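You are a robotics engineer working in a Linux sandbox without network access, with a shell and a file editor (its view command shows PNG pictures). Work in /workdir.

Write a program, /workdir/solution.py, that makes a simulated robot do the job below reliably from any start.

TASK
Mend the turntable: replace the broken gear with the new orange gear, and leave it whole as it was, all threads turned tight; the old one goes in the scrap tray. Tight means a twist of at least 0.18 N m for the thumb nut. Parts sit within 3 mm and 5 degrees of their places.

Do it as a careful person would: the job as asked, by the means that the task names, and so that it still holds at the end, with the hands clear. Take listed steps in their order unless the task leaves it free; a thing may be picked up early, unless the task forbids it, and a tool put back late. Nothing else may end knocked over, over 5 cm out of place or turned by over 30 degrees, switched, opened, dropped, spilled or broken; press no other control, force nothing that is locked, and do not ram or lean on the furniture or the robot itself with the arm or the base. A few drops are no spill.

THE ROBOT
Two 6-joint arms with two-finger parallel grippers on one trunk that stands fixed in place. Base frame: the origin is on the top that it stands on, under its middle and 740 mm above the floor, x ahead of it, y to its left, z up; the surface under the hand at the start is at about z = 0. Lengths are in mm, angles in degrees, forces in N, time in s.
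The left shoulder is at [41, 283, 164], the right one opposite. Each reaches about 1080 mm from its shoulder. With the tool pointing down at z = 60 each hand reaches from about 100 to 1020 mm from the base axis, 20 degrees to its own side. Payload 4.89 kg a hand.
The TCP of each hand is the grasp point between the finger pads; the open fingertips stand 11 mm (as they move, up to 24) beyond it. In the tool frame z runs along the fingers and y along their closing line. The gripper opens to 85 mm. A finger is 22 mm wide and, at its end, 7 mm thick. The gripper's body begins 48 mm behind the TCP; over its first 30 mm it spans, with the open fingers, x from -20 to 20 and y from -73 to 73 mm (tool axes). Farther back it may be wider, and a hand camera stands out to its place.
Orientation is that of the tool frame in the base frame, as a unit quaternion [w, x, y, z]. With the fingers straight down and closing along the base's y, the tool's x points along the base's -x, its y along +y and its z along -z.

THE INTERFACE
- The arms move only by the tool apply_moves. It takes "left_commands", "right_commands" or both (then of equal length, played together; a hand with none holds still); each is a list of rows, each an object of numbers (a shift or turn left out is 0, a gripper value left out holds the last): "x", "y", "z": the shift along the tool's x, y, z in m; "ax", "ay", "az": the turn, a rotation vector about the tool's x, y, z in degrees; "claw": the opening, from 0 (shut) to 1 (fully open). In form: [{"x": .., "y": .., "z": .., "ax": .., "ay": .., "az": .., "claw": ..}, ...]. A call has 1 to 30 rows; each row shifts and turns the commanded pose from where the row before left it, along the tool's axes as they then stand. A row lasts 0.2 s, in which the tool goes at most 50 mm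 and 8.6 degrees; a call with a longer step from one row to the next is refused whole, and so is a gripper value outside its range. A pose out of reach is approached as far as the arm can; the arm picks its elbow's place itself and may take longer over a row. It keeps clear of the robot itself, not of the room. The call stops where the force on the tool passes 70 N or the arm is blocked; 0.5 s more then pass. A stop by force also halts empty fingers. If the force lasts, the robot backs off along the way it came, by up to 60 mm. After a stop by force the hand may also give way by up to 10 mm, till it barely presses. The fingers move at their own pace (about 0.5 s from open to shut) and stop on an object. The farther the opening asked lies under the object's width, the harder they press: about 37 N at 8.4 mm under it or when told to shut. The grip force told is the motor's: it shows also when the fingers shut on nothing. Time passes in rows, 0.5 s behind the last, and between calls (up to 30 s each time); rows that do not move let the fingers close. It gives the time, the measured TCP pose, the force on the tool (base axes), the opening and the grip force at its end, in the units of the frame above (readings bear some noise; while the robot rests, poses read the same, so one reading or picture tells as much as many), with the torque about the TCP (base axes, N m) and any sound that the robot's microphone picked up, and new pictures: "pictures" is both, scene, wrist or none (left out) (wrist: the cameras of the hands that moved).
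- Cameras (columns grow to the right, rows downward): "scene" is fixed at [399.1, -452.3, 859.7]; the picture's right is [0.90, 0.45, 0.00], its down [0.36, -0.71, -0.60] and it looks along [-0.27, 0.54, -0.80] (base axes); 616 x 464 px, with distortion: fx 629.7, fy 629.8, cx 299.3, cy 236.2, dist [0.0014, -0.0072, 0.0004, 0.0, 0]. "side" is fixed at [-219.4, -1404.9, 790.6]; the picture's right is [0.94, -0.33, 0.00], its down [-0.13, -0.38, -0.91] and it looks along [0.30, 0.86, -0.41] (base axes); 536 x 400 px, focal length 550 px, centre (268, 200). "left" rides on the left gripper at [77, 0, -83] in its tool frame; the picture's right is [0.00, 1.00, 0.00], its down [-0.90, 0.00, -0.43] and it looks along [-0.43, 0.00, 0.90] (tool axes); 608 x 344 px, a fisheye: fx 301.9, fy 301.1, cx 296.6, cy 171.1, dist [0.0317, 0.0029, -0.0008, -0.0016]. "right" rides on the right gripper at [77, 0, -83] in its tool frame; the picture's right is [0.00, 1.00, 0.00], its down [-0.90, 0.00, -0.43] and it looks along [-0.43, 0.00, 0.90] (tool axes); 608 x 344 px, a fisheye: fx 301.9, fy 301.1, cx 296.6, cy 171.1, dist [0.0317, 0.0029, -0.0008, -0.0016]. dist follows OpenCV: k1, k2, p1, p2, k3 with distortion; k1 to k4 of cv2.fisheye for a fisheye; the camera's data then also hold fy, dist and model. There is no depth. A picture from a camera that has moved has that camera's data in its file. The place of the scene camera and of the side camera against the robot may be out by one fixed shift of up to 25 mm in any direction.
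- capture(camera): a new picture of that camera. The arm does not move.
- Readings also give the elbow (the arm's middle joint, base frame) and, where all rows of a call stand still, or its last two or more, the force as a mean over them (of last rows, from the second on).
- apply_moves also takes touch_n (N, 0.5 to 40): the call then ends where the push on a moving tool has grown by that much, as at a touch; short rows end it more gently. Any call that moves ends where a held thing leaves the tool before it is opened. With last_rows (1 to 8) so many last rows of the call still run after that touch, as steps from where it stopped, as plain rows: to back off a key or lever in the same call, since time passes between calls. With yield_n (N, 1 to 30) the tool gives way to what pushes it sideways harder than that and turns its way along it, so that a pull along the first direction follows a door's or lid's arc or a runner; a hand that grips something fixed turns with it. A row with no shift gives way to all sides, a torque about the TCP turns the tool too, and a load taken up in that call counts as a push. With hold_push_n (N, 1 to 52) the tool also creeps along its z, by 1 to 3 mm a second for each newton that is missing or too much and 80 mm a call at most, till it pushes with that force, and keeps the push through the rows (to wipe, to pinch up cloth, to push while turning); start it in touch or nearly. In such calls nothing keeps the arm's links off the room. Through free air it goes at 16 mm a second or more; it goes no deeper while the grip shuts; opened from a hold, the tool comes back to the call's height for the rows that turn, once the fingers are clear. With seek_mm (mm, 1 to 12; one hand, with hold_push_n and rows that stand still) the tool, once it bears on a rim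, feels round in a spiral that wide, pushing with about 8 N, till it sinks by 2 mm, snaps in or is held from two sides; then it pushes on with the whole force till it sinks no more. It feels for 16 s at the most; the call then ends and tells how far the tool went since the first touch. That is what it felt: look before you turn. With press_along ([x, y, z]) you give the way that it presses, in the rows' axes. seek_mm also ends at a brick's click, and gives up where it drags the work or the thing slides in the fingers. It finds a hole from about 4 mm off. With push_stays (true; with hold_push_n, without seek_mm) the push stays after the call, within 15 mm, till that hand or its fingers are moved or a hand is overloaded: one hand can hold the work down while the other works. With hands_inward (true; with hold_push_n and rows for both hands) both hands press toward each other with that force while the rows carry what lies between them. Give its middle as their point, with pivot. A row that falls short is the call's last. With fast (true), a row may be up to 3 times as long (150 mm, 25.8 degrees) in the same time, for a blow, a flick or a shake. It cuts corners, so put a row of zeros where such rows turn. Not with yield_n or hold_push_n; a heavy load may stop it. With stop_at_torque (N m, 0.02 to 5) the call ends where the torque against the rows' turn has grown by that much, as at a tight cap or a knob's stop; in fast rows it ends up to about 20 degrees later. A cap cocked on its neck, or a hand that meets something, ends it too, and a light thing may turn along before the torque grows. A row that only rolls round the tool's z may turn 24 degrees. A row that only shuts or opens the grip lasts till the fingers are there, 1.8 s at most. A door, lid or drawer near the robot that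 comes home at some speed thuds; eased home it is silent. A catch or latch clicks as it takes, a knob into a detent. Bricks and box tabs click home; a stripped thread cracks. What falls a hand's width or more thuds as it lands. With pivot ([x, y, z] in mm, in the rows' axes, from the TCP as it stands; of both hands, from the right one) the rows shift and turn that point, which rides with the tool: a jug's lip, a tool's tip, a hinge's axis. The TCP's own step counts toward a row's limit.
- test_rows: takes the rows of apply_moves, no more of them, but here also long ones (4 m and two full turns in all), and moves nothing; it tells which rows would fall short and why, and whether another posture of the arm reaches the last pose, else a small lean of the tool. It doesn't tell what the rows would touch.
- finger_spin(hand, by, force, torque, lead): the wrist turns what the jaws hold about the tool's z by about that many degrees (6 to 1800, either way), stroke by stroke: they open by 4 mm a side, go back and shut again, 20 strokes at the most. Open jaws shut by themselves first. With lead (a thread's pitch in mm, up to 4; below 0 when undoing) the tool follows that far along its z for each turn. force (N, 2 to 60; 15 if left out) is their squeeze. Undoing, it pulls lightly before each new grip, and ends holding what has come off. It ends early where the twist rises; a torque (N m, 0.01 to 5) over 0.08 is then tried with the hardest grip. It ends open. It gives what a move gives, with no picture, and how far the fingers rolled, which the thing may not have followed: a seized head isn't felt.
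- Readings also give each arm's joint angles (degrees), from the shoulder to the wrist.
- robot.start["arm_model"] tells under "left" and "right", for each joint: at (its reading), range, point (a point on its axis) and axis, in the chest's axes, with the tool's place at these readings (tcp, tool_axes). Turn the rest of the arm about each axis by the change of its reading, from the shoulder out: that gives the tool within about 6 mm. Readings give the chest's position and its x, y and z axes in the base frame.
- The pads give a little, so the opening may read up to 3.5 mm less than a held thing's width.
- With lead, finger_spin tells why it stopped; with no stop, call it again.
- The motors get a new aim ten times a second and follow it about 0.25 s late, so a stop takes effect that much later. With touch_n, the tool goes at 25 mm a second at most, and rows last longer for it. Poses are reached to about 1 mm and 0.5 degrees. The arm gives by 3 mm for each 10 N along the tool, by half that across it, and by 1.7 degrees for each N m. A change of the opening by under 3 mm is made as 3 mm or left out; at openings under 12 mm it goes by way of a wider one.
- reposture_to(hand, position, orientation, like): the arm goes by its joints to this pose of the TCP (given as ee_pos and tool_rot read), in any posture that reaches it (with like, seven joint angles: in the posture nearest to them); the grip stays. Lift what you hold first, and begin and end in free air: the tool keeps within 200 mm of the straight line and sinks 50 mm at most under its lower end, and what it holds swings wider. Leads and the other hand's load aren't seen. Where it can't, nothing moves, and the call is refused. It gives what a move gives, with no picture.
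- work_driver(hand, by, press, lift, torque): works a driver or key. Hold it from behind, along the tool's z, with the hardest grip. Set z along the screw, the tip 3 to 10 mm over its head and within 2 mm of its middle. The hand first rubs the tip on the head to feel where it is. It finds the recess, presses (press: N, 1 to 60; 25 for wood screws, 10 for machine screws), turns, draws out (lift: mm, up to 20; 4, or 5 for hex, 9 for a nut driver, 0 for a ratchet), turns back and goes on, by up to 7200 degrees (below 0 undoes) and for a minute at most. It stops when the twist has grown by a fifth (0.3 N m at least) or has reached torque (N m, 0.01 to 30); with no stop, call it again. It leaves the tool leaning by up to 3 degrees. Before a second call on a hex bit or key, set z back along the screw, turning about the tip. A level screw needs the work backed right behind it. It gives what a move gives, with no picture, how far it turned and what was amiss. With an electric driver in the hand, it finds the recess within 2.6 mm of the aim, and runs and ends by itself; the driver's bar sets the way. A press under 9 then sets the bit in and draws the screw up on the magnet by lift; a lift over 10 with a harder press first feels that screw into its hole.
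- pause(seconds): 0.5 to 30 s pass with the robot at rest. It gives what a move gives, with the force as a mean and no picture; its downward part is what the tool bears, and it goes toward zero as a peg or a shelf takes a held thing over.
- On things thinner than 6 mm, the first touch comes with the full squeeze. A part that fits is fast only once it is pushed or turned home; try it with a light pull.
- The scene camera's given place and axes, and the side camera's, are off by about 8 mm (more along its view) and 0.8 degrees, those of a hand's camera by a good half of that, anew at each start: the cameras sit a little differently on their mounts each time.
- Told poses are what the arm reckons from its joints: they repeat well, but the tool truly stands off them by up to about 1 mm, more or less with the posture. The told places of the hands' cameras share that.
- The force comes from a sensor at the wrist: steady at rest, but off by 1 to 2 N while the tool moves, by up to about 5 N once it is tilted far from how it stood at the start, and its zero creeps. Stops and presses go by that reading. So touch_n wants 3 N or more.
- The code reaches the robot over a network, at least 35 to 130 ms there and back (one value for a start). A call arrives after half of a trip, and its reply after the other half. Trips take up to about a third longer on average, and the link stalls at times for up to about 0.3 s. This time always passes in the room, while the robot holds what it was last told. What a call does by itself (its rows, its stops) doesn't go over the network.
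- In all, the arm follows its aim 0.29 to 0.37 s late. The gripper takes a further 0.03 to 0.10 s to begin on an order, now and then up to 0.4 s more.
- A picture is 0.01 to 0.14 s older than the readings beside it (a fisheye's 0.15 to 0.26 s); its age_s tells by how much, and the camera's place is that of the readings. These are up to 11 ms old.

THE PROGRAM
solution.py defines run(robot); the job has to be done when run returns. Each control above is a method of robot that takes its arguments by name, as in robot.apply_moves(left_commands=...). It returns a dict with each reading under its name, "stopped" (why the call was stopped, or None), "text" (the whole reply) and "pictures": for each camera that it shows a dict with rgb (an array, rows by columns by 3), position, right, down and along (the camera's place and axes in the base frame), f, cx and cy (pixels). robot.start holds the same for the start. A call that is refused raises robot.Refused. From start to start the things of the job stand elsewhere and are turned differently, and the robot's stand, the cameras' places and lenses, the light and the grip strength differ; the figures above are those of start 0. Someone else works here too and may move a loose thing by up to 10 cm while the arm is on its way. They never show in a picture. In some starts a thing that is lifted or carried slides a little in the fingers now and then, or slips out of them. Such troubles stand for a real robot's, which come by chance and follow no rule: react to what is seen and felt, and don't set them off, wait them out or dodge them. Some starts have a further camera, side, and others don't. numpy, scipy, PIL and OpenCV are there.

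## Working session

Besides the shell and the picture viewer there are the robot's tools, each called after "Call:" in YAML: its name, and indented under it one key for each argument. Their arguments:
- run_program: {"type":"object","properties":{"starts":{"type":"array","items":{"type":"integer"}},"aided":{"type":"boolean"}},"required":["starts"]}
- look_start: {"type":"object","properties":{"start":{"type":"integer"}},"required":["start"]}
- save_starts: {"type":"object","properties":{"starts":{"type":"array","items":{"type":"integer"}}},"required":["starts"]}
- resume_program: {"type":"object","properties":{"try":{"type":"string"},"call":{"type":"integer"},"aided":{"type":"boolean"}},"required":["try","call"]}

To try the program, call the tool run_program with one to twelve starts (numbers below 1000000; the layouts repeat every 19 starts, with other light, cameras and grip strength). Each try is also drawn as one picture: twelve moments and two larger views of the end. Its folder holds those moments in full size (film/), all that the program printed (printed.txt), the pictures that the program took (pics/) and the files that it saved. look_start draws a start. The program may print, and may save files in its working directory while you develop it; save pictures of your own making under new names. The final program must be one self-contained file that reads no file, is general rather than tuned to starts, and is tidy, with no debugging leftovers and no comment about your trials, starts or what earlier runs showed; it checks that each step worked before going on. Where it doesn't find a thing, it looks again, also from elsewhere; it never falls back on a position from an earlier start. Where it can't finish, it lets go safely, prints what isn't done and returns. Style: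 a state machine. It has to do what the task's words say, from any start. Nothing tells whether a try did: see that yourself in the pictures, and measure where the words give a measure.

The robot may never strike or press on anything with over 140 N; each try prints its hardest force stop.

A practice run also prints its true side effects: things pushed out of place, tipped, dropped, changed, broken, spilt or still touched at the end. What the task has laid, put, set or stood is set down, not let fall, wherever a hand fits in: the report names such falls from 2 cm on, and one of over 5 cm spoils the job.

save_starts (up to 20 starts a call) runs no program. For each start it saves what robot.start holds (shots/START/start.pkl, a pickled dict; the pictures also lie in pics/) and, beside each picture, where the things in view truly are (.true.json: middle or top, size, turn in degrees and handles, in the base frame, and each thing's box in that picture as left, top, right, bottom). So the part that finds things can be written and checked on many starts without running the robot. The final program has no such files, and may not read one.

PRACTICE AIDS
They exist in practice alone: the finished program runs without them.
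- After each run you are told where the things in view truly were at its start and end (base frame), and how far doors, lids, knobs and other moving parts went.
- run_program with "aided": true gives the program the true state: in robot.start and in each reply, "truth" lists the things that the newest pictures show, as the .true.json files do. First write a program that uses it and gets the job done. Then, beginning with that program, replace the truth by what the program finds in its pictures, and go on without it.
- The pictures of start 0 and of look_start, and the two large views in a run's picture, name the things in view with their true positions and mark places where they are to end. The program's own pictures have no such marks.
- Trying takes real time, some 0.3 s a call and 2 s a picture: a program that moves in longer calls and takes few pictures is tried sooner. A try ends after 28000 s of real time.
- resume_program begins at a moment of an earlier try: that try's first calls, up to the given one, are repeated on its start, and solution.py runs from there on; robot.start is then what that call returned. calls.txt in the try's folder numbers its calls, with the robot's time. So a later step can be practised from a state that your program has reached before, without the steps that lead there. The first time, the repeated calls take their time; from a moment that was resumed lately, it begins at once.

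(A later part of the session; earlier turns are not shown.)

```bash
                    'grey': [block(PLATE_HALF, 0, PLATE_Z), *(cylinder(6.0, PLATE_Z, STUD_Z, u)
                                                              for u in (-STUD_U, PIN_U, STUD_U))]}
        return solids + [self.housing.at(solid) for solid in built_in.get(part.colour, [])]

    def locate_stray(self, part):
        """Find a part however it lies, from its silhouettes in pictures from four sides."""
        last, fixtures = part.pose, self.table.heights(None, None, [])
        places = [last.at(part.waist)] + sorted((at_height(spot, 0) for spot, _ in SURVEY_STATIONS[:4]),
                                                key=lambda spot: apart(spot, last.p))
        for _ in range(len(places) + 2):
            if not places:
                break
            near = places.pop(0)
            plane = self.right.plane(near)
            yaws = sorted(plane + np.array([-135, -45, 45, 135]), reverse=bool(self.right.yaw > plane))
            silhouettes = [Silhouette(self.look_at(near, yaw, 200.0, -60), part, self.lookalikes(part)) for yaw in yaws]
            middle = carve(silhouettes, near, lambda points: self.table.grid.read(fixtures, points) == 0)
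            if middle is not None and apart(middle, near) > 70:
                places.insert(0, middle)
            elif middle is not None:
                pose, share = fit_silhouettes(silhouettes, part, middle)
                if share > 0.5:
                    part.pose = pose if part is self.bridge else Pose(pose.p, leaning(pose.R[:, 2], last.yaw))
                    return
        raise Stuck(f'the {part.name} was not found')


# ---------------------------------------------------------------- handling parts

SEATED_WITHIN = 1.5
RIGHT_REACH, PARKED_PLANE = 845.0, -110.0
PITCHES = np.arange(-25.0, 66.0, 5.0)
TIGHTEN_TO = 0.26


class Handler(Finder):
    """Grips, carries, sets down, puts in and screws on parts."""

    def __init__(self, robot):
        super().__init__(robot)
        self.missed_yaws = []

    def close_on(self, arm, part, grip):
        """Come at a part along the fingers and shut them on it."""
        tool = Pose(grip.point, arm.axes(grip.yaw, grip.lean))
        before = tool.at((0, 0, tool.local(part.pose.at(part.points))[:, 2].min() - fingertip(grip.width) - 12))
        self.travel(arm, before, grip.yaw, grip.lean, min(grip.width + SPARE_OPENING, OPEN))
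        arm.hover(before, grip.yaw, grip.lean)
        if arm.move(grip.point, lean=grip.lean, touch_n=6):
            raise Stuck(f'the fingers met something beside the {part.name}')
        arm.grip(0, settle=2)
        if abs(arm.opening - grip.width + 1) > 4.5:
            raise Stuck(f'the fingers missed the {part.name}')
        held = arm.tool.relative(part.pose)
        across = held.at(part.points)[:, 1]
        part.held = Pose(held.p - [0, (across.min() + across.max()) / 2, 0], held.R)
        arm.part, arm.gripped = part, arm.opening

    def gauge(self, arm):
        """See how the held part sits in the fingers: first whether it has slid down, then where it is."""
        part, view, tool = arm.part, arm.view(), arm.tool
        pose = tool.carry(part.held)

        def fit(start, shifts):
            if part is self.platter:
                found, count = fit_dots(view, start, shifts, UP)
                return found, count / 12
            return fit_outline([view], part.outline, start, shifts, UP if part is self.bridge else ())

        free, _ = max((fit(Pose(pose.p - UP * z, pose.R), np.eye(3)) for z in (0, 3, 6, 9)), key=lambda f: f[1])
        pose, share = fit(free if free.p[2] < pose.p[2] - 1.3 else pose, LEVEL)
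        if share < 0.5:
            raise Stuck(f'the {part.name} has shifted in the fingers')
        part.held = tool.relative(pose)

    @staticmethod
    def tool_pose(arm, pose):
        """The place, yaw and lean of the tool that put the held part at this pose."""
        held = arm.part.held
        axes = pose.R @ held.R.T
        place = pose.p - axes @ held.p
        yaw, lean = arm.yaw_and_lean(axes)
        return place, arm.allowed(place, yaw), lean if np.linalg.norm(lean) > 1.0 else NO_LEAN

    @staticmethod
    def let_go(arm):
        """Open the fingers and draw them up, clear of the part."""
        part, arm.part = arm.part, None
        part.pose = arm.tool.carry(part.held)
        arm.grip(arm.opening + 14)
        arm.rise(arm.place[2] + part.height + 10)

    def set_down(self, arm, pose):
        part = arm.part
        place, yaw, lean = self.tool_pose(arm, pose)
        self.travel(arm, place + UP * 25, yaw, lean)
        arm.move(place - UP * 8, lean=lean, touch_n=3.5)
        if arm.tool.p[2] > place[2] + 12:
            raise Stuck(f'the {part.name} met something on its way down')
        self.let_go(arm)
        part.pose = Pose(at_height(part.pose.p, pose.p[2]), pose.R)

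    def free_places(self, arm, part):
        """Level poses on bare mat with room for the part and for the hand, the best first."""
        table, heights = self.table, self.heights(part)
        room = ndimage.distance_transform_edt(table.mat & (heights == 0)) * table.grid.cell
        points = table.points[::3, ::3].reshape(-1, 3)
        points = np.array([p for p in points[points[:, 0] < table.far_edge() - 160]
                           if all(310 < apart(p, a.base) < 740 for a in (arm, self.right))])
        spine, girth = (np.linspace(-90, 90, 9), 22) if part is self.bridge else ([0], part.radius)
        options = []
        for swing in ((0, -30, 30, -60, -90) if part is self.bridge else (0,)):
            along = np.outer(spine, heading(self.housing.yaw + swing))
            margins = table.grid.read(room, points[:, None] + along).min(1) - girth
            costs = np.linalg.norm(points - self.housing.p, axis=1) + abs(swing) + 5 * np.maximum(40 - margins, 0)
            options += [(costs[i], self.housing.yaw + swing, points[i]) for i in np.nonzero(margins > 12)[0]]
        for _, yaw, point in sorted(options, key=lambda option: option[0]):
            pose = Pose.level(point, yaw)
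            grip = self.top_grip(part, pose, arm.allowed(point, yaw, 180, near=arm.plane(point)))
            if self.room(arm, heights, grip) > 15:
                yield pose
        raise Stuck(f'there is no room for the {part.name}')

    def parking_place(self, arm, part):
        """A free place that a fresh picture shows to be free."""
        place = next(self.free_places(arm, part))
        for _ in range(4):
            self.table.note(self.look_at(place.p, 0.0, 240.0), self.housing)
            place, last = next(self.free_places(arm, part)), place
            if apart(place.p, last.p) < 40:
                break
        return place

    def lay_aside(self, arm):
        """Set the held part on bare mat, turned as near to upright as the hand can lean."""
        part, heights = arm.part, self.heights()
        pitch = max(PITCHES, key=lambda p: (arm.pitched(0, p) @ part.held.R)[2, 2] - 1e-5 * abs(p))
        for place in self.free_places(arm, part):
            plane = arm.plane(place.p)
            along = arm.allowed(place.p, place.yaw, 180, near=plane)
            for yaw in (along,) if part is self.bridge else (plane - 45, plane + 45):
                axes = arm.pitched(yaw, pitch) @ part.held.R
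                pose = Pose(at_height(place.p - axes @ part.waist, -(part.points @ axes[2]).min()), axes)
                if self.room(arm, heights, Grip(*self.tool_pose(arm, pose), arm.opening)) > 15:
                    self.set_down(arm, pose)
                    return

    def withdraw(self, arm):
        """Draw the held part straight up, off whatever it sits on or between."""
        part = arm.part
        top = arm.place[2] + self.table.lift_needed(self.heights(), self.load_balls(part, arm.tool), 5.0)
        for _ in range(5):
            if top < arm.place[2] + 1 or not arm.rise(top, step=5.0, touch_n=10):
                return
            arm.move(at_height(arm.tool.p, arm.place[2] - 2), lean=arm.lean)
        self.let_go(arm)
        raise Stuck(f'the {part.name} does not come off')

    def lift_out(self, part):
        if part in self.nuts:
            self.unscrew(part)
        else:
            self.close_on(self.right, part, self.top_grip(part, part.pose, self.along_bridge()))
        self.withdraw(self.right)

    def pick_up(self, arm, part):
        self.close_on(arm, part, self.best_grip(arm, part))
        arm.rise(arm.place[2] + CARRY_GAP, step=16.0)

    def fetch(self, part):
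        """Take a part from the mat with the right hand; the left one first brings what lies too far for it."""
        self.locate(part)
        if apart(part.pose.p, self.right.base) > RIGHT_REACH:
            place = self.parking_place(self.left, part)
            self.travel(self.right, at_height(SURVEY_STATIONS[2][0], SURVEY_Z), 0.0)
            self.left.swing(self.left.plane(part.pose.p))
            self.pick_up(self.left, part)
            self.set_down(self.left, Pose.level(place.p, place.yaw if part is self.bridge else part.pose.yaw))
            self.left.swing(PARKED_PLANE)
            self.locate(part)
        self.pick_up(self.right, part)

    def stray_grips(self, part):
        """Grips for a part however it lies, each with a cost.

        One that is nearly upright is taken from its top. Any other is taken across its waist,
        best with the hand leaning back, so that it can be turned up by leaning forward.
        """
        arm, pose = self.right, part.pose
        if pose.tilt < 50:
            for spin in range(0, 360, 180 if part is self.bridge else 15):
                for pitch in (0,) if part is self.bridge else (0, -20, 20):
                    axes = pose.R @ arm.pitched(spin, pitch)
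                    tips = pose.at(UP * (part.tip + 1 + FINGER_HALF * math.sin(math.radians(abs(pitch)))))
                    yield tips, axes, part.width, abs(pitch) / 10 + 4 * abs(axes[2, 1])
            return
        waist, points = pose.at(part.waist), pose.at(part.points)
        spins = range(0, 360, 15) if pose.tilt > 165 else range(0, 360, 90 if abs(pose.tilt - 90) < 15 else 180)
        for spin in spins:
            for pitch in (-25, 0, 25):
                axes = arm.pitched(bearing(pose.R[:, 2]) + 180 + spin, pitch)
                depth = waist[2] - points[:, 2].min() - 1.5 - FINGER_HALF * abs(axes[2, 0])
                cost = (pitch + 25) / 15 + 4 * (spin != 0 and pose.tilt <= 165)
                yield waist + axes[:, 2] * min(depth, 6.0), axes, np.ptp(points @ axes[:, 1]), cost

    def stray_grip(self, part):
        """The best of these grips that the wrist allows; yaws that have just failed count for less."""
        arm, heights, options = self.right, self.heights(part), []
        for tips, axes, width, cost in self.stray_grips(part):
            point = tips - axes[:, 2] * fingertip(width)
            yaw, lean = arm.yaw_and_lean(axes)
            twist = wrap(yaw - arm.plane(point))
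            grip = Grip(point, arm.plane(point) + twist, lean, width)
            above_mat = min(z - radius for *_, z, radius in arm.balls(point, yaw, lean, width)) > 0.5
            if above_mat and abs(twist) < WRIST_TWIST - 0.6 * np.linalg.norm(lean):
                cost += 0.004 * abs(twist) + 6 * sum(abs(wrap(yaw - other)) < 20 for other in self.missed_yaws)
                options.append((min(self.room(arm, heights, grip), 6) - cost, grip))
        if not options:
            raise Stuck(f'the {part.name} cannot be gripped')
        return max(options, key=lambda option: option[0])[1]

    def lies_well(self, part):
        if part is self.old_gear and self.is_in_tray(part.pose.at(part.waist)):
            return True
        if part.pose.tilt > 10 or part.pose.p[2] > 2.5:
            return False
        part.pose = Pose.level(at_height(part.pose.p, 0), part.pose.yaw)
        return self.room(self.right, self.heights(part), self.best_grip(self.right, part)) > 6

    def recover(self, part):
        """Get back a part wherever and however it lies, and leave it upright on the mat."""
        arm = self.right
        self.locate_stray(part)
        for _ in range(5):
            if self.lies_well(part):
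                part.astray = False
                return
            if part in self.nuts and self.is_seated(part):
                self.measure_housing()
                self.lift_out(part)
            else:
                grip = self.stray_grip(part)
                self.missed_yaws.append(grip.yaw)
                self.close_on(arm, part, grip)
                arm.move(arm.place - arm.tool.R[:, 2] * 16, lean=arm.lean, touch_n=10)
                self.withdraw(arm)
                self.missed_yaws.clear()
            self.lay_aside(arm)
            self.locate_stray(part)
        raise Stuck(f'the {part.name} does not come to lie upright')

    def insert(self, seat, entry, wiggle):
        """Lower the held part onto its seat; what it goes over begins at the entry height.

        Returns how far above the seat it came to rest.
        """
        arm, part = self.right, self.right.part

        def short():
            return arm.tool.carry(part.held).p[2] - seat.p[2]

        above = UP * (entry - seat.p[2] + 5)
        place, yaw, lean = self.tool_pose(arm, seat)
        self.travel(arm, place + above + UP * 8, yaw, lean, settle=3)
        self.gauge(arm)
        place, yaw, lean = self.tool_pose(arm, seat)
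        arm.move(place + above + UP * 2, yaw, lean)
        arm.hover(place + above, yaw, lean)
        for attempt in range(6):
            arm.rise(place[2] - 4, step=4.0, touch_n=6)
            if short() < SEATED_WITHIN:
                return short()
            if attempt % 2 == 0:
                arm.follow([arm.aim] * 3, hold_push_n=9, seek_mm=1.5 + attempt / 2)
                arm.adopt()
            else:
                swings = wiggle * np.sin(np.arange(1, 17) * math.pi / 8)
                arm.follow([(arm.place, arm.yaw + swing, arm.lean) for swing in swings], hold_push_n=6)
            if short() < SEATED_WITHIN:
                return short()
        raise Stuck(f'the {part.name} does not go home')

    def stroke_ends(self):
        plane = self.right.plane(self.right.place)
        return plane - WRIST_TWIST, plane + WRIST_TWIST

    def regrip(self, nut, yaw):
        """Let go of a nut on its stud, turn back and take it again."""
        arm = self.right
        arm.part = None
        arm.move(at_height(self.seat(nut).p, arm.tool.p[2]), opening=nut.width + 9)
        arm.roll(yaw)
        arm.grip(0, settle=1)
        arm.part = nut
        arm.check_hold()

    def unscrew(self, nut):
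        """Undo a nut, stroke by stroke, until a light pull lifts it."""
        arm = self.right
        self.close_on(arm, nut, self.top_grip(nut, nut.pose, arm.plane(nut.pose.p) - WRIST_TWIST))
        first, last = self.stroke_ends()
        for _ in range(14):
            arm.roll(last, THREAD_PITCH * (last - first) / 360)
            z = arm.tool.p[2]
            if arm.tool.carry(nut.held).p[2] > self.seat(nut).p[2] + 4.2 and not arm.rise(z + 5, step=2.0, touch_n=4):
                arm.roll(self.along_bridge())
                return
            self.regrip(nut, first)
        self.let_go(arm)
        raise Stuck(f'the {nut.name} does not come off')

    def screw_down(self, nut):
        """Run a nut down its stud and tighten it in small steps. Returns the twist that two readings reached."""
        arm, slack, twists = self.right, self.right.twist, [0.0, 0.0]
        self.close_on(arm, nut, self.top_grip(nut, nut.pose, arm.plane(nut.pose.p) + WRIST_TWIST))
        last, first = self.stroke_ends()
        for _ in range(20):
            swing = 23.9 if arm.tool.carry(nut.held).p[2] > self.seat(nut).p[2] + 2.0 else 11.0
            if arm.roll(last, -THREAD_PITCH * (arm.yaw - last) / 360, swing, stop_at_torque=0.08):
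                idle = 0
                while arm.yaw - 3 > last and idle < 10 and sorted(twists)[-2] < TIGHTEN_TO:
                    arm.roll(arm.yaw - 3, swing=1.5, settle=2)
                    twists.append(arm.twist - slack)
                    idle = idle + 1 if twists[-1] < 0.08 else 0
            if sorted(twists)[-2] >= TIGHTEN_TO:
                break
            if arm.yaw - 3 <= last:
                self.regrip(nut, first)
        self.let_go(arm)
        return sorted(twists)[-2]


# ---------------------------------------------------------------- the job

TRIES = 8


class Job(Handler):
    """The state machine. Each state does one step and checks it; after a setback it is entered again."""

    def __init__(self, robot):
        super().__init__(robot)
        self.platter_yaw = self.hex_yaw = 0.0

    def states(self):
        """Each state's name, with what it does and the state that follows it."""
        steps = [
            ('find the turntable', self.find_turntable),
            ('map the table', self.map_table),
            ('take off the platter', self.take_off_platter),
            ('take off the near nut', lambda: self.take_off(self.near_nut)),
            ('take off the far nut', lambda: self.take_off(self.far_nut)),
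            ('take off the bridge', lambda: self.take_off(self.bridge)),
            ('scrap the broken gear', self.scrap_old_gear),
            ('fit the new gear', self.fit_new_gear),
            ('fit the bridge', self.fit_bridge),
            ('fit the far nut', lambda: self.fit_nut(self.far_nut)),
            ('fit the near nut', lambda: self.fit_nut(self.near_nut)),
            ('fit the platter', self.fit_platter),
        ]
        following = [name for name, _ in steps[1:]] + ['done']
        return {name: (step, after) for (name, step), after in zip(steps, following)}

    def run(self, state='find the turntable'):
        states, setbacks = self.states(), 0
        while state != 'done' and setbacks < TRIES:
            step, after = states[state]
            try:
                self.put_in_order()
                self.enter(state)
                step()
                state, setbacks = after, 0
            except Stuck as trouble:
                setbacks += 1
                print(f'{state}: {trouble}')
        if state != 'done':
            print('not done:', ', '.join(list(states)[list(states).index(state):]))
        for arm in (self.right, self.left):
            self.stand_clear(arm)

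    def enter(self, state):
        pass

    def put_in_order(self):
        """Free both hands, park the left arm and get back any part that has gone astray."""
        for arm in (self.right, self.left):
            self.free_hand(arm)
        if apart(self.left.place, self.left.folded(PARKED_PLANE)) > 20:
            self.right.rise(max(self.right.place[2], SURVEY_Z), opening=OPEN)
            self.left.swing(PARKED_PLANE)
        for part in self.parts:
            if part.astray:
                self.recover(part)

    def free_hand(self, arm):
        if arm.part is not None:
            self.withdraw(arm)
            self.lay_aside(arm)
        elif arm.place[2] < LOOK_Z - 15:
            arm.grip(min(max(arm.opening + 14, 40.0), OPEN))
            arm.rise(LOOK_Z)

    def put_down_here(self, arm):
        if arm.part is not None:
            arm.rise(10.0, touch_n=4)
            self.let_go(arm)

    def stand_clear(self, arm):
        """End with an empty hand, high over the table. What can't be laid aside is put down where it is."""
        for way_out in (self.free_hand, self.put_down_here):
            try:
                way_out(arm)
                arm.rise(max(arm.place[2], 300.0), opening=OPEN)
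                return
            except Stuck as trouble:
                print(trouble)

    def find_turntable(self):
        """Find the platter, calibrate the right hand's camera on its dots and see how the turntable stands."""
        z = self.platter.seat[2]
        for station in SURVEY_STATIONS:
            first = self.survey(station)
            rough = spot_platter(first, z)
            if rough is not None:
                break
        else:
            raise Stuck('the turntable was not found')
        views = [first] + [self.look(at_height(rough.p + [x, y, 0], height), yaw) for x, y, height, yaw in (
            (0, 0, 190, -80), (20, -70, 175, 0), (20, 70, 175, 0), (50, 0, 175, 90), (-50, -20, 260, 90),
            (0, 0, 175, 180))]
        result = calibrate(views, z)
        if result is None:
            raise Stuck('the camera could not be calibrated on the platter')
        self.right.mount, platter = result
        ring = Grid(platter.p[:2], 150, 2.0).at(86.0)
        blue = [ring[is_colour(view.colours(ring), 'blue') & view.shows(ring)] for view in views[1:]]
        blue = np.concatenate(blue) - platter.p
        blue = blue[np.abs(np.hypot(blue[:, 0], blue[:, 1]) - 100) < 18]
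        if len(blue) < 100:
            raise Stuck('the bridge does not show')
        yaw = bearing(-np.median(blue, axis=0))
        self.housing = Pose.level(at_height(platter.p - heading(yaw) * SHAFT_U, 0), yaw)
        for part in (*self.nuts, self.bridge, self.old_gear):
            part.pose = self.seat(part)
        self.platter.pose = platter

    def map_table(self):
        for station in SURVEY_STATIONS[:4]:
            view = self.survey(station)
            middle = view.tool.p[:2]
            self.tray = self.tray or next(iter(spot_tray(view, middle, 520)), None)
            gears = self.spotter(self.new_gear)(view, middle, 520)
            self.new_gear.pose = self.new_gear.pose or next(iter(gears), None)

    def take_off_platter(self):
        platter = self.platter
        if self.is_seated(platter):
            place = self.parking_place(self.right, platter)
            pose = spot_platter(self.look(at_height(platter.pose.p, 180), self.along_bridge()), platter.seat[2])
            if pose is None:
                raise lost(platter, 'is not on the turntable')
            platter.pose = Pose.level(pose.p, platter.pose.yaw + wrap(pose.yaw - platter.pose.yaw, 30))
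            self.housing = Pose(at_height(pose.p - self.housing.R[:, 0] * SHAFT_U, 0), self.housing.R)
            for part in (*self.nuts, self.bridge, self.old_gear):
                part.pose = self.seat(part)
            self.platter_yaw = platter.pose.yaw
            self.lift_out(platter)
            self.set_down(self.right, Pose.level(place.p, platter.pose.yaw))
        self.hex_yaw = self.measure_hex().yaw

    def take_off(self, part):
        if self.is_seated(part):
            place = self.parking_place(self.right, part)
            self.measure_housing()
            self.lift_out(part)
            yaw = place.yaw if part is self.bridge else self.right.tool.carry(part.held).yaw
            self.set_down(self.right, Pose.level(place.p, yaw))

    def scrap_old_gear(self):
        gear = self.old_gear
        self.locate_tray()
        if self.is_in_tray(gear.pose.at(gear.waist)):
            return
        if self.is_seated(gear):
            self.measure_housing()
            self.lift_out(gear)
        else:
            self.fetch(gear)
        self.set_down(self.right, Pose.level(self.tray.p + UP * TRAY_FLOOR, gear.pose.yaw))
        view = self.locate_tray()
        if not any(self.is_in_tray(pose.p) for pose in spot_part(view, gear, self.tray.p[:2], 120)):
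            raise lost(gear, 'is not in the tray')

    def fit_new_gear(self):
        arm, gear = self.right, self.new_gear
        if not self.is_seated(gear):
            self.measure_housing()
            seat = self.seat(gear, self.measure_mesh())
            self.fetch(gear)
            in_line = arm.tool.carry(gear.held).yaw + self.along_bridge() - arm.true_yaw
            self.insert(Pose.level(seat.p, in_line + wrap(seat.yaw - in_line, 360 / GEAR_TEETH)), PIN_Z, 13.0)
            self.let_go(arm)
            gear.pose = seat
        views = self.measure_housing()
        web = gear.pose.at(circle(14.5, 12.0)[None, :, :3])
        if min(is_colour(view.colours(web), gear.colour).mean() for view in views) < 0.7:
            raise lost(gear, 'is not on its pin')

    def fit_bridge(self):
        bridge = self.bridge
        if not self.is_seated(bridge):
            self.measure_housing()
            self.fetch(bridge)
            self.insert(self.seat(bridge), SHAFT_Z, 1.0)
            self.let_go(self.right)
            bridge.pose = self.seat(bridge)
        if abs(self.seen_height(bridge)) > 2.0:
            raise lost(bridge, 'is not down on its posts')

    def fit_nut(self, nut):
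        arm = self.right
        if not self.is_seated(nut):
            self.measure_housing()
            self.fetch(nut)
            start = self.seat(nut).p + UP * THREAD_START
            yaw = arm.tool.carry(nut.held).yaw + arm.plane(start) + WRIST_TWIST - arm.true_yaw
            if self.insert(Pose.level(start, yaw), STUD_Z, 5.0) < -2.8:
                raise lost(nut, 'does not catch the thread')
            arm.roll(self.stroke_ends()[0], -THREAD_PITCH, stop_at_torque=0.12, settle=2)
            self.let_go(arm)
        self.seen_height(nut)
        if self.screw_down(nut) < TIGHTEN_TO or self.seen_height(nut) > SEATED_WITHIN:
            raise lost(nut, 'did not come tight')

    def fit_platter(self):
        arm, platter = self.right, self.platter
        if not self.is_seated(platter):
            hexagon = self.measure_hex()
            self.fetch(platter)
            yaw = self.platter_yaw + wrap(hexagon.yaw - self.hex_yaw, 60)
            try:
                self.insert(Pose.level(at_height(hexagon.p, platter.seat[2]), yaw), SHAFT_Z, 8.0)
            except Stuck:
                self.platter_yaw += 30  # the dots repeat twice as often as the hexagon
                raise
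            turned = wrap(arm.tool.carry(platter.held).yaw - self.platter_yaw, 60)
            if abs(turned) > 2:
                arm.roll(arm.yaw - turned, swing=2.0, settle=2, stop_at_torque=0.15)
            self.let_go(arm)
        view = self.look(at_height(platter.pose.p, 180), self.along_bridge())
        platter.pose, count = fit_dots(view, Pose.level(self.seat(platter).p, platter.pose.yaw), np.eye(3), np.eye(3))
        if count < 12 or np.linalg.norm(platter.pose.p - self.seat(platter).p) > 2.5 or platter.pose.tilt > 3:
            raise lost(platter, 'is not in its seat')


def run(robot):
    Job(robot).run()
E
python3 - <<'E'
from ed import *
sub('p1_vision.py',[
("def apart(a, b):",'''def leaning(axis, yaw):
    """The axes of a thing with this yaw that is tipped till its z lies along this axis."""
    return Rotation.align_vectors([axis], [UP])[0].as_matrix() @ turn(UP * yaw)


def apart(a, b):'''),
("Pose(camera.p, Rotation.align_vectors([sight], [UP])[0].as_matrix())","Pose(camera.p, leaning(sight, 0.0))"),
('''def carve(silhouettes, near, span):
    """The middle of the largest lump of space that most silhouettes cover, or None."""
    space = np.stack([Grid(near[:2], span, 3.0).at(z) for z in np.arange(2, 135, 3.0)])
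    votes = sum(silhouette.covers(space).astype(int) for silhouette in silhouettes)
''','''def carve(silhouettes, near, possible):
    """The middle of the largest lump of possible space that most silhouettes cover, or None."""
    space = np.stack([Grid(near[:2], 170, 3.0).at(z) for z in np.arange(2, 135, 3.0)])
    votes = sum(silhouette.covers(space).astype(int) for silhouette in silhouettes) * possible(space[0])
'''),
("""    return posed(fit.x, axes), np.mean(np.abs(fit.fun[:-36]) < 1.5)
""","""    pose = posed(fit.x, axes)
    if part.radius > 50 and pose.tilt > 90:
        pose = pose.carry(Pose(2 * part.waist, turn([180, 0, 0])))
    return pose, np.mean(np.abs(fit.fun[:-36]) < 1.5)
"""),
])
sub('p2_arm.py',[
("CAMERA_BACK = 77.0\n","CAMERA_BACK, FINGER_HALF = 77.0, 11.0\n"),
("class Arm:",'''def lost(part, why):
    """Mark a part as astray, so that it is looked for afresh, and give the setback to raise."""
    part.astray = True
    return Stuck(f'the {part.name} {why}')


class Arm:'''),
("""            part.pose, part.astray = self.tool.carry(part.held), True
            raise Stuck(f'the {part.name} slipped from the fingers')
""","""            part.pose = self.tool.carry(part.held)
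            raise lost(part, 'slipped from the fingers')
"""),
("""        self.lean = Rotation.from_matrix(self.tool.R @ self.axes(self.yaw).T).as_rotvec(degrees=True)
""","""        self.lean = self.yaw_and_lean(self.tool.R)[1]
"""),
("    def plane(self, point):",'''    def pitched(self, yaw, pitch):
        """The tool's axes when it leans about its closing line; a positive pitch lifts the camera."""
        return self.axes(yaw, heading(yaw + 90) * pitch)

    def yaw_and_lean(self, axes):
        yaw = bearing(axes[:, 1]) - 90
        return yaw, Rotation.from_matrix(axes @ self.axes(yaw).T).as_rotvec(degrees=True)

    def plane(self, point):'''),
("""    def move(self, point""",'''    def glide(self, path, opening=None, settle=0, **options):
        """Go along a path to its end."""
        if self.follow(path, opening, settle, **options) or np.linalg.norm(self.tool.p - path[-1][0]) > 6:
            raise Stuck(f'the {self.side} hand did not get to {np.round(path[-1][0])}')

    def move(self, point'''),
("""        point, yaw = np.array(point, float), self.yaw if yaw is None else yaw
        stopped = self.follow(self.between(self.aim, (point, yaw, lean), step), **options)
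        if 'touch_n' not in options and (stopped or np.linalg.norm(self.tool.p - point) > 6):
            raise Stuck(f'the {self.side} hand did not get to {np.round(point)}')
        return stopped
""","""        path = self.between(self.aim, (np.array(point, float), self.yaw if yaw is None else yaw, lean), step)
        if 'touch_n' in options:
            return self.follow(path, **options)
        self.glide(path, **options)
        return False
"""),
("""        if self.follow([(self.folded(p), p, NO_LEAN) for p in planes]):
            raise Stuck(f'the {self.side} arm was stopped')
""","""        self.glide([(self.folded(p), p, NO_LEAN) for p in planes])
"""),
("(self.disc(np.array([60, 420]), 78), 240)]\n        shapes.append((self.points[..., 0] > max(self.far_edge(), 680), 600))\n",
 "(self.disc(np.array([60, 420]), 78), 240),\n                  (self.disc(np.array([60, -420]), 78), 150), (self.points[..., 0] > max(self.far_edge(), 680), 600)]\n"),
])
s=open('hooks.py').read()
s=s.replace("for _n in ('fit_outline','fit_dots','tooth_phase','calibrate','spot_tray','spot_part')","for _n in ('fit_outline','fit_dots','tooth_phase','calibrate','spot_tray','spot_part','carve','fit_silhouettes')")
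s=s.replace("for _n in ('grip_yaw','free_place','seen_height','measure_hex','tool_pose'): _trace(Job,_n)","for _n in ('parking_place','seen_height','measure_hex','stray_grip','lies_well','insert','screw_down'): _trace(Job,_n)")
s=s.replace("    if isinstance(x,Part): return x.name\n","    if isinstance(x,Part): return x.name\n    if isinstance(x,Silhouette): return 'S%s'%x.view.n\n    if isinstance(x,Grip): return 'G'+_f([x.point,x.yaw,x.lean,x.width])\n")
i=s.index("_rec=Job.recover"); j=s.index("def run(robot):")
s=s[:i]+'''_ls=Job.locate_stray
def _locate_stray(self,part):
    sp=self.right.robot; n0=sp.n; ok=False
    info=dict(name=part.name,last=_plain(part.pose),housing=_plain(self.housing),tray=_plain(self.tray),parts=[_plain(p.pose) for p in self.parts],table=(self.table.mat,self.table.paper))
    try: _ls(self,part); ok=True
    finally:
        tr=[(t['centre'],t['tilt']) for t in (sp.truth or []) if 'centre' in t and t['name']==TRUE[part.name]]
        c=part.pose.at(UP*part.height/2); tr=sorted(tr,key=lambda t:np.linalg.norm(t[0]-c))[:1]
        log('STRAY',part.name,'calls',n0,sp.n,'est' if ok else 'FAILED',_f(c),'tilt %.0f'%part.pose.tilt,'true',tr,'cpu %.0f'%_tm.process_time())
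        with open('strays.pkl','ab') as f: _pk.dump((n0,sp.n,info),f)
Job.locate_stray=_locate_stray
'''+s[j:]
s=s.replace("if k not in ('outline','seat','tip','width')}","if k in ('pose','held','astray')}").replace("(Arm,Part,Table,list,dict,set)","(Arm,Part,Table,list,dict,set,tuple)")
open('hooks.py','w').write(s)
open('xdrop.py','w').write('''
DROP_P, DROP_MAX = 0.5, 1
_travel, _rows = Job.travel, Arm.rows
def _drop_travel(self, arm, point, *a, **k):
    key = arm.part and (arm.part.name, self._state)
    if key and not arm.part.astray and self._dropped.get(key, 0) < DROP_MAX and apart(point, arm.place) > 60:
        self._dropped[key] = self._dropped.get(key, 0) + 1
        if self._rng.random() < DROP_P:
            glide, n, share = arm.glide, [0], self._rng.random()
            def bad(path, opening=None, settle=0, **o):
                if apart(path[-1][0], arm.place) < 30: return glide(path, opening, settle, **o)
                del arm.glide
                i = int(share * len(path) * 0.95); piece = (path + path[-1:] * 3)[:i + 3]
                for j in range(0, max(0, len(piece) - 30), 30): arm.follow(piece[j:j + 30]); piece = piece[30:]; i -= 30
                rows = arm.rows(piece); rows[max(i, 0)]['claw'] = (arm.opening + 8) / OPEN
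                log('INJECT', arm.part.name, _f(piece[max(i, 0)][0]))
                part, arm.part = arm.part, None
                arm.send(rows); arm.update_aim(piece, None, False); arm.rise(arm.place[2] + 25); arm.grip(0); arm.part = part; arm.check_hold()
            arm.glide = bad
    return _travel(self, arm, point, *a, **k)
Job.travel = _drop_travel
_enter2 = Job.enter
def _enter3(self, state):
    self._state = state; _enter2(self, state)
Job.enter = _enter3
Job._dropped, Job._state = {}, ''
_init = Job.__init__
def _init2(self, robot):
    _init(self, robot); Job._rng = np.random.default_rng(int(robot.start['pictures']['right']['rgb'].sum()) + SEED)
Job.__init__ = _init2
SEED = 1
''')
E
python3 build.py -x xdrop.py && python3 -m pyflakes ../solution.py 2>/dev/null | head; cat > t.py <<'E'
from rv import *
vs=list(runviews('010_start17',range(156,164)).values())[:3]
part=make_nut('far nut',90); other=make_nut('near nut',-90); other.pose=Pose.level((396,56,0)); H=Pose.level((269.4,50.5,0),90)
for part,near,look in ((part,(378,90,0),[other.pose.at(s) for s in other.solids]+[H.at(cylinder(17,50,62,PINION_U)),H.at(cylinder(13,86,102,90))]),(other,(396,56,0),[Pose.level((378,90,0)).at(s) for s in other.solids]+[H.at(cylinder(17,50,62,PINION_U))]),(make_platter(),(457,176,0),[]),(make_bridge(),(270,50,0),[]),(make_gear('new gear','orange'),(391,335,0),[])):
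    t=time.time(); S=[Silhouette(v,part,look) for v in vs]; m=carve(S,np.array(near,float),lambda p:(p[...,0]<520)&(np.hypot(p[...,0],p[...,1])>80))
    t1=time.time()
    if m is None: print(part.name,None); continue
    p,s=fit_silhouettes(S,part,m); print(part.name,m.round(),p.at(UP*part.height/2).round(1),round(p.tilt),round(s,2),round(t1-t,1),round(time.time()-t1,1))
E
python3 t.py
```

```text
built 1816
far nut [374.  88.  30.] [377.2  91.3  14.2] 143 1.0 0.4 1.4
near nut [382.  58.  47.] [394.5  56.8  18.4] 165 1.0 0.3 1.6
platter [388. 164.  57.] [457.2 177.3  13.5] 1 0.7 0.3 1.0
bridge [279.  84.  84.] [267.8  51.1  79.7] 8 0.84 0.4 0.6
new gear [385. 310.  38.] [387.2 328.5  22.6] 29 0.62 0.4 1.6
```

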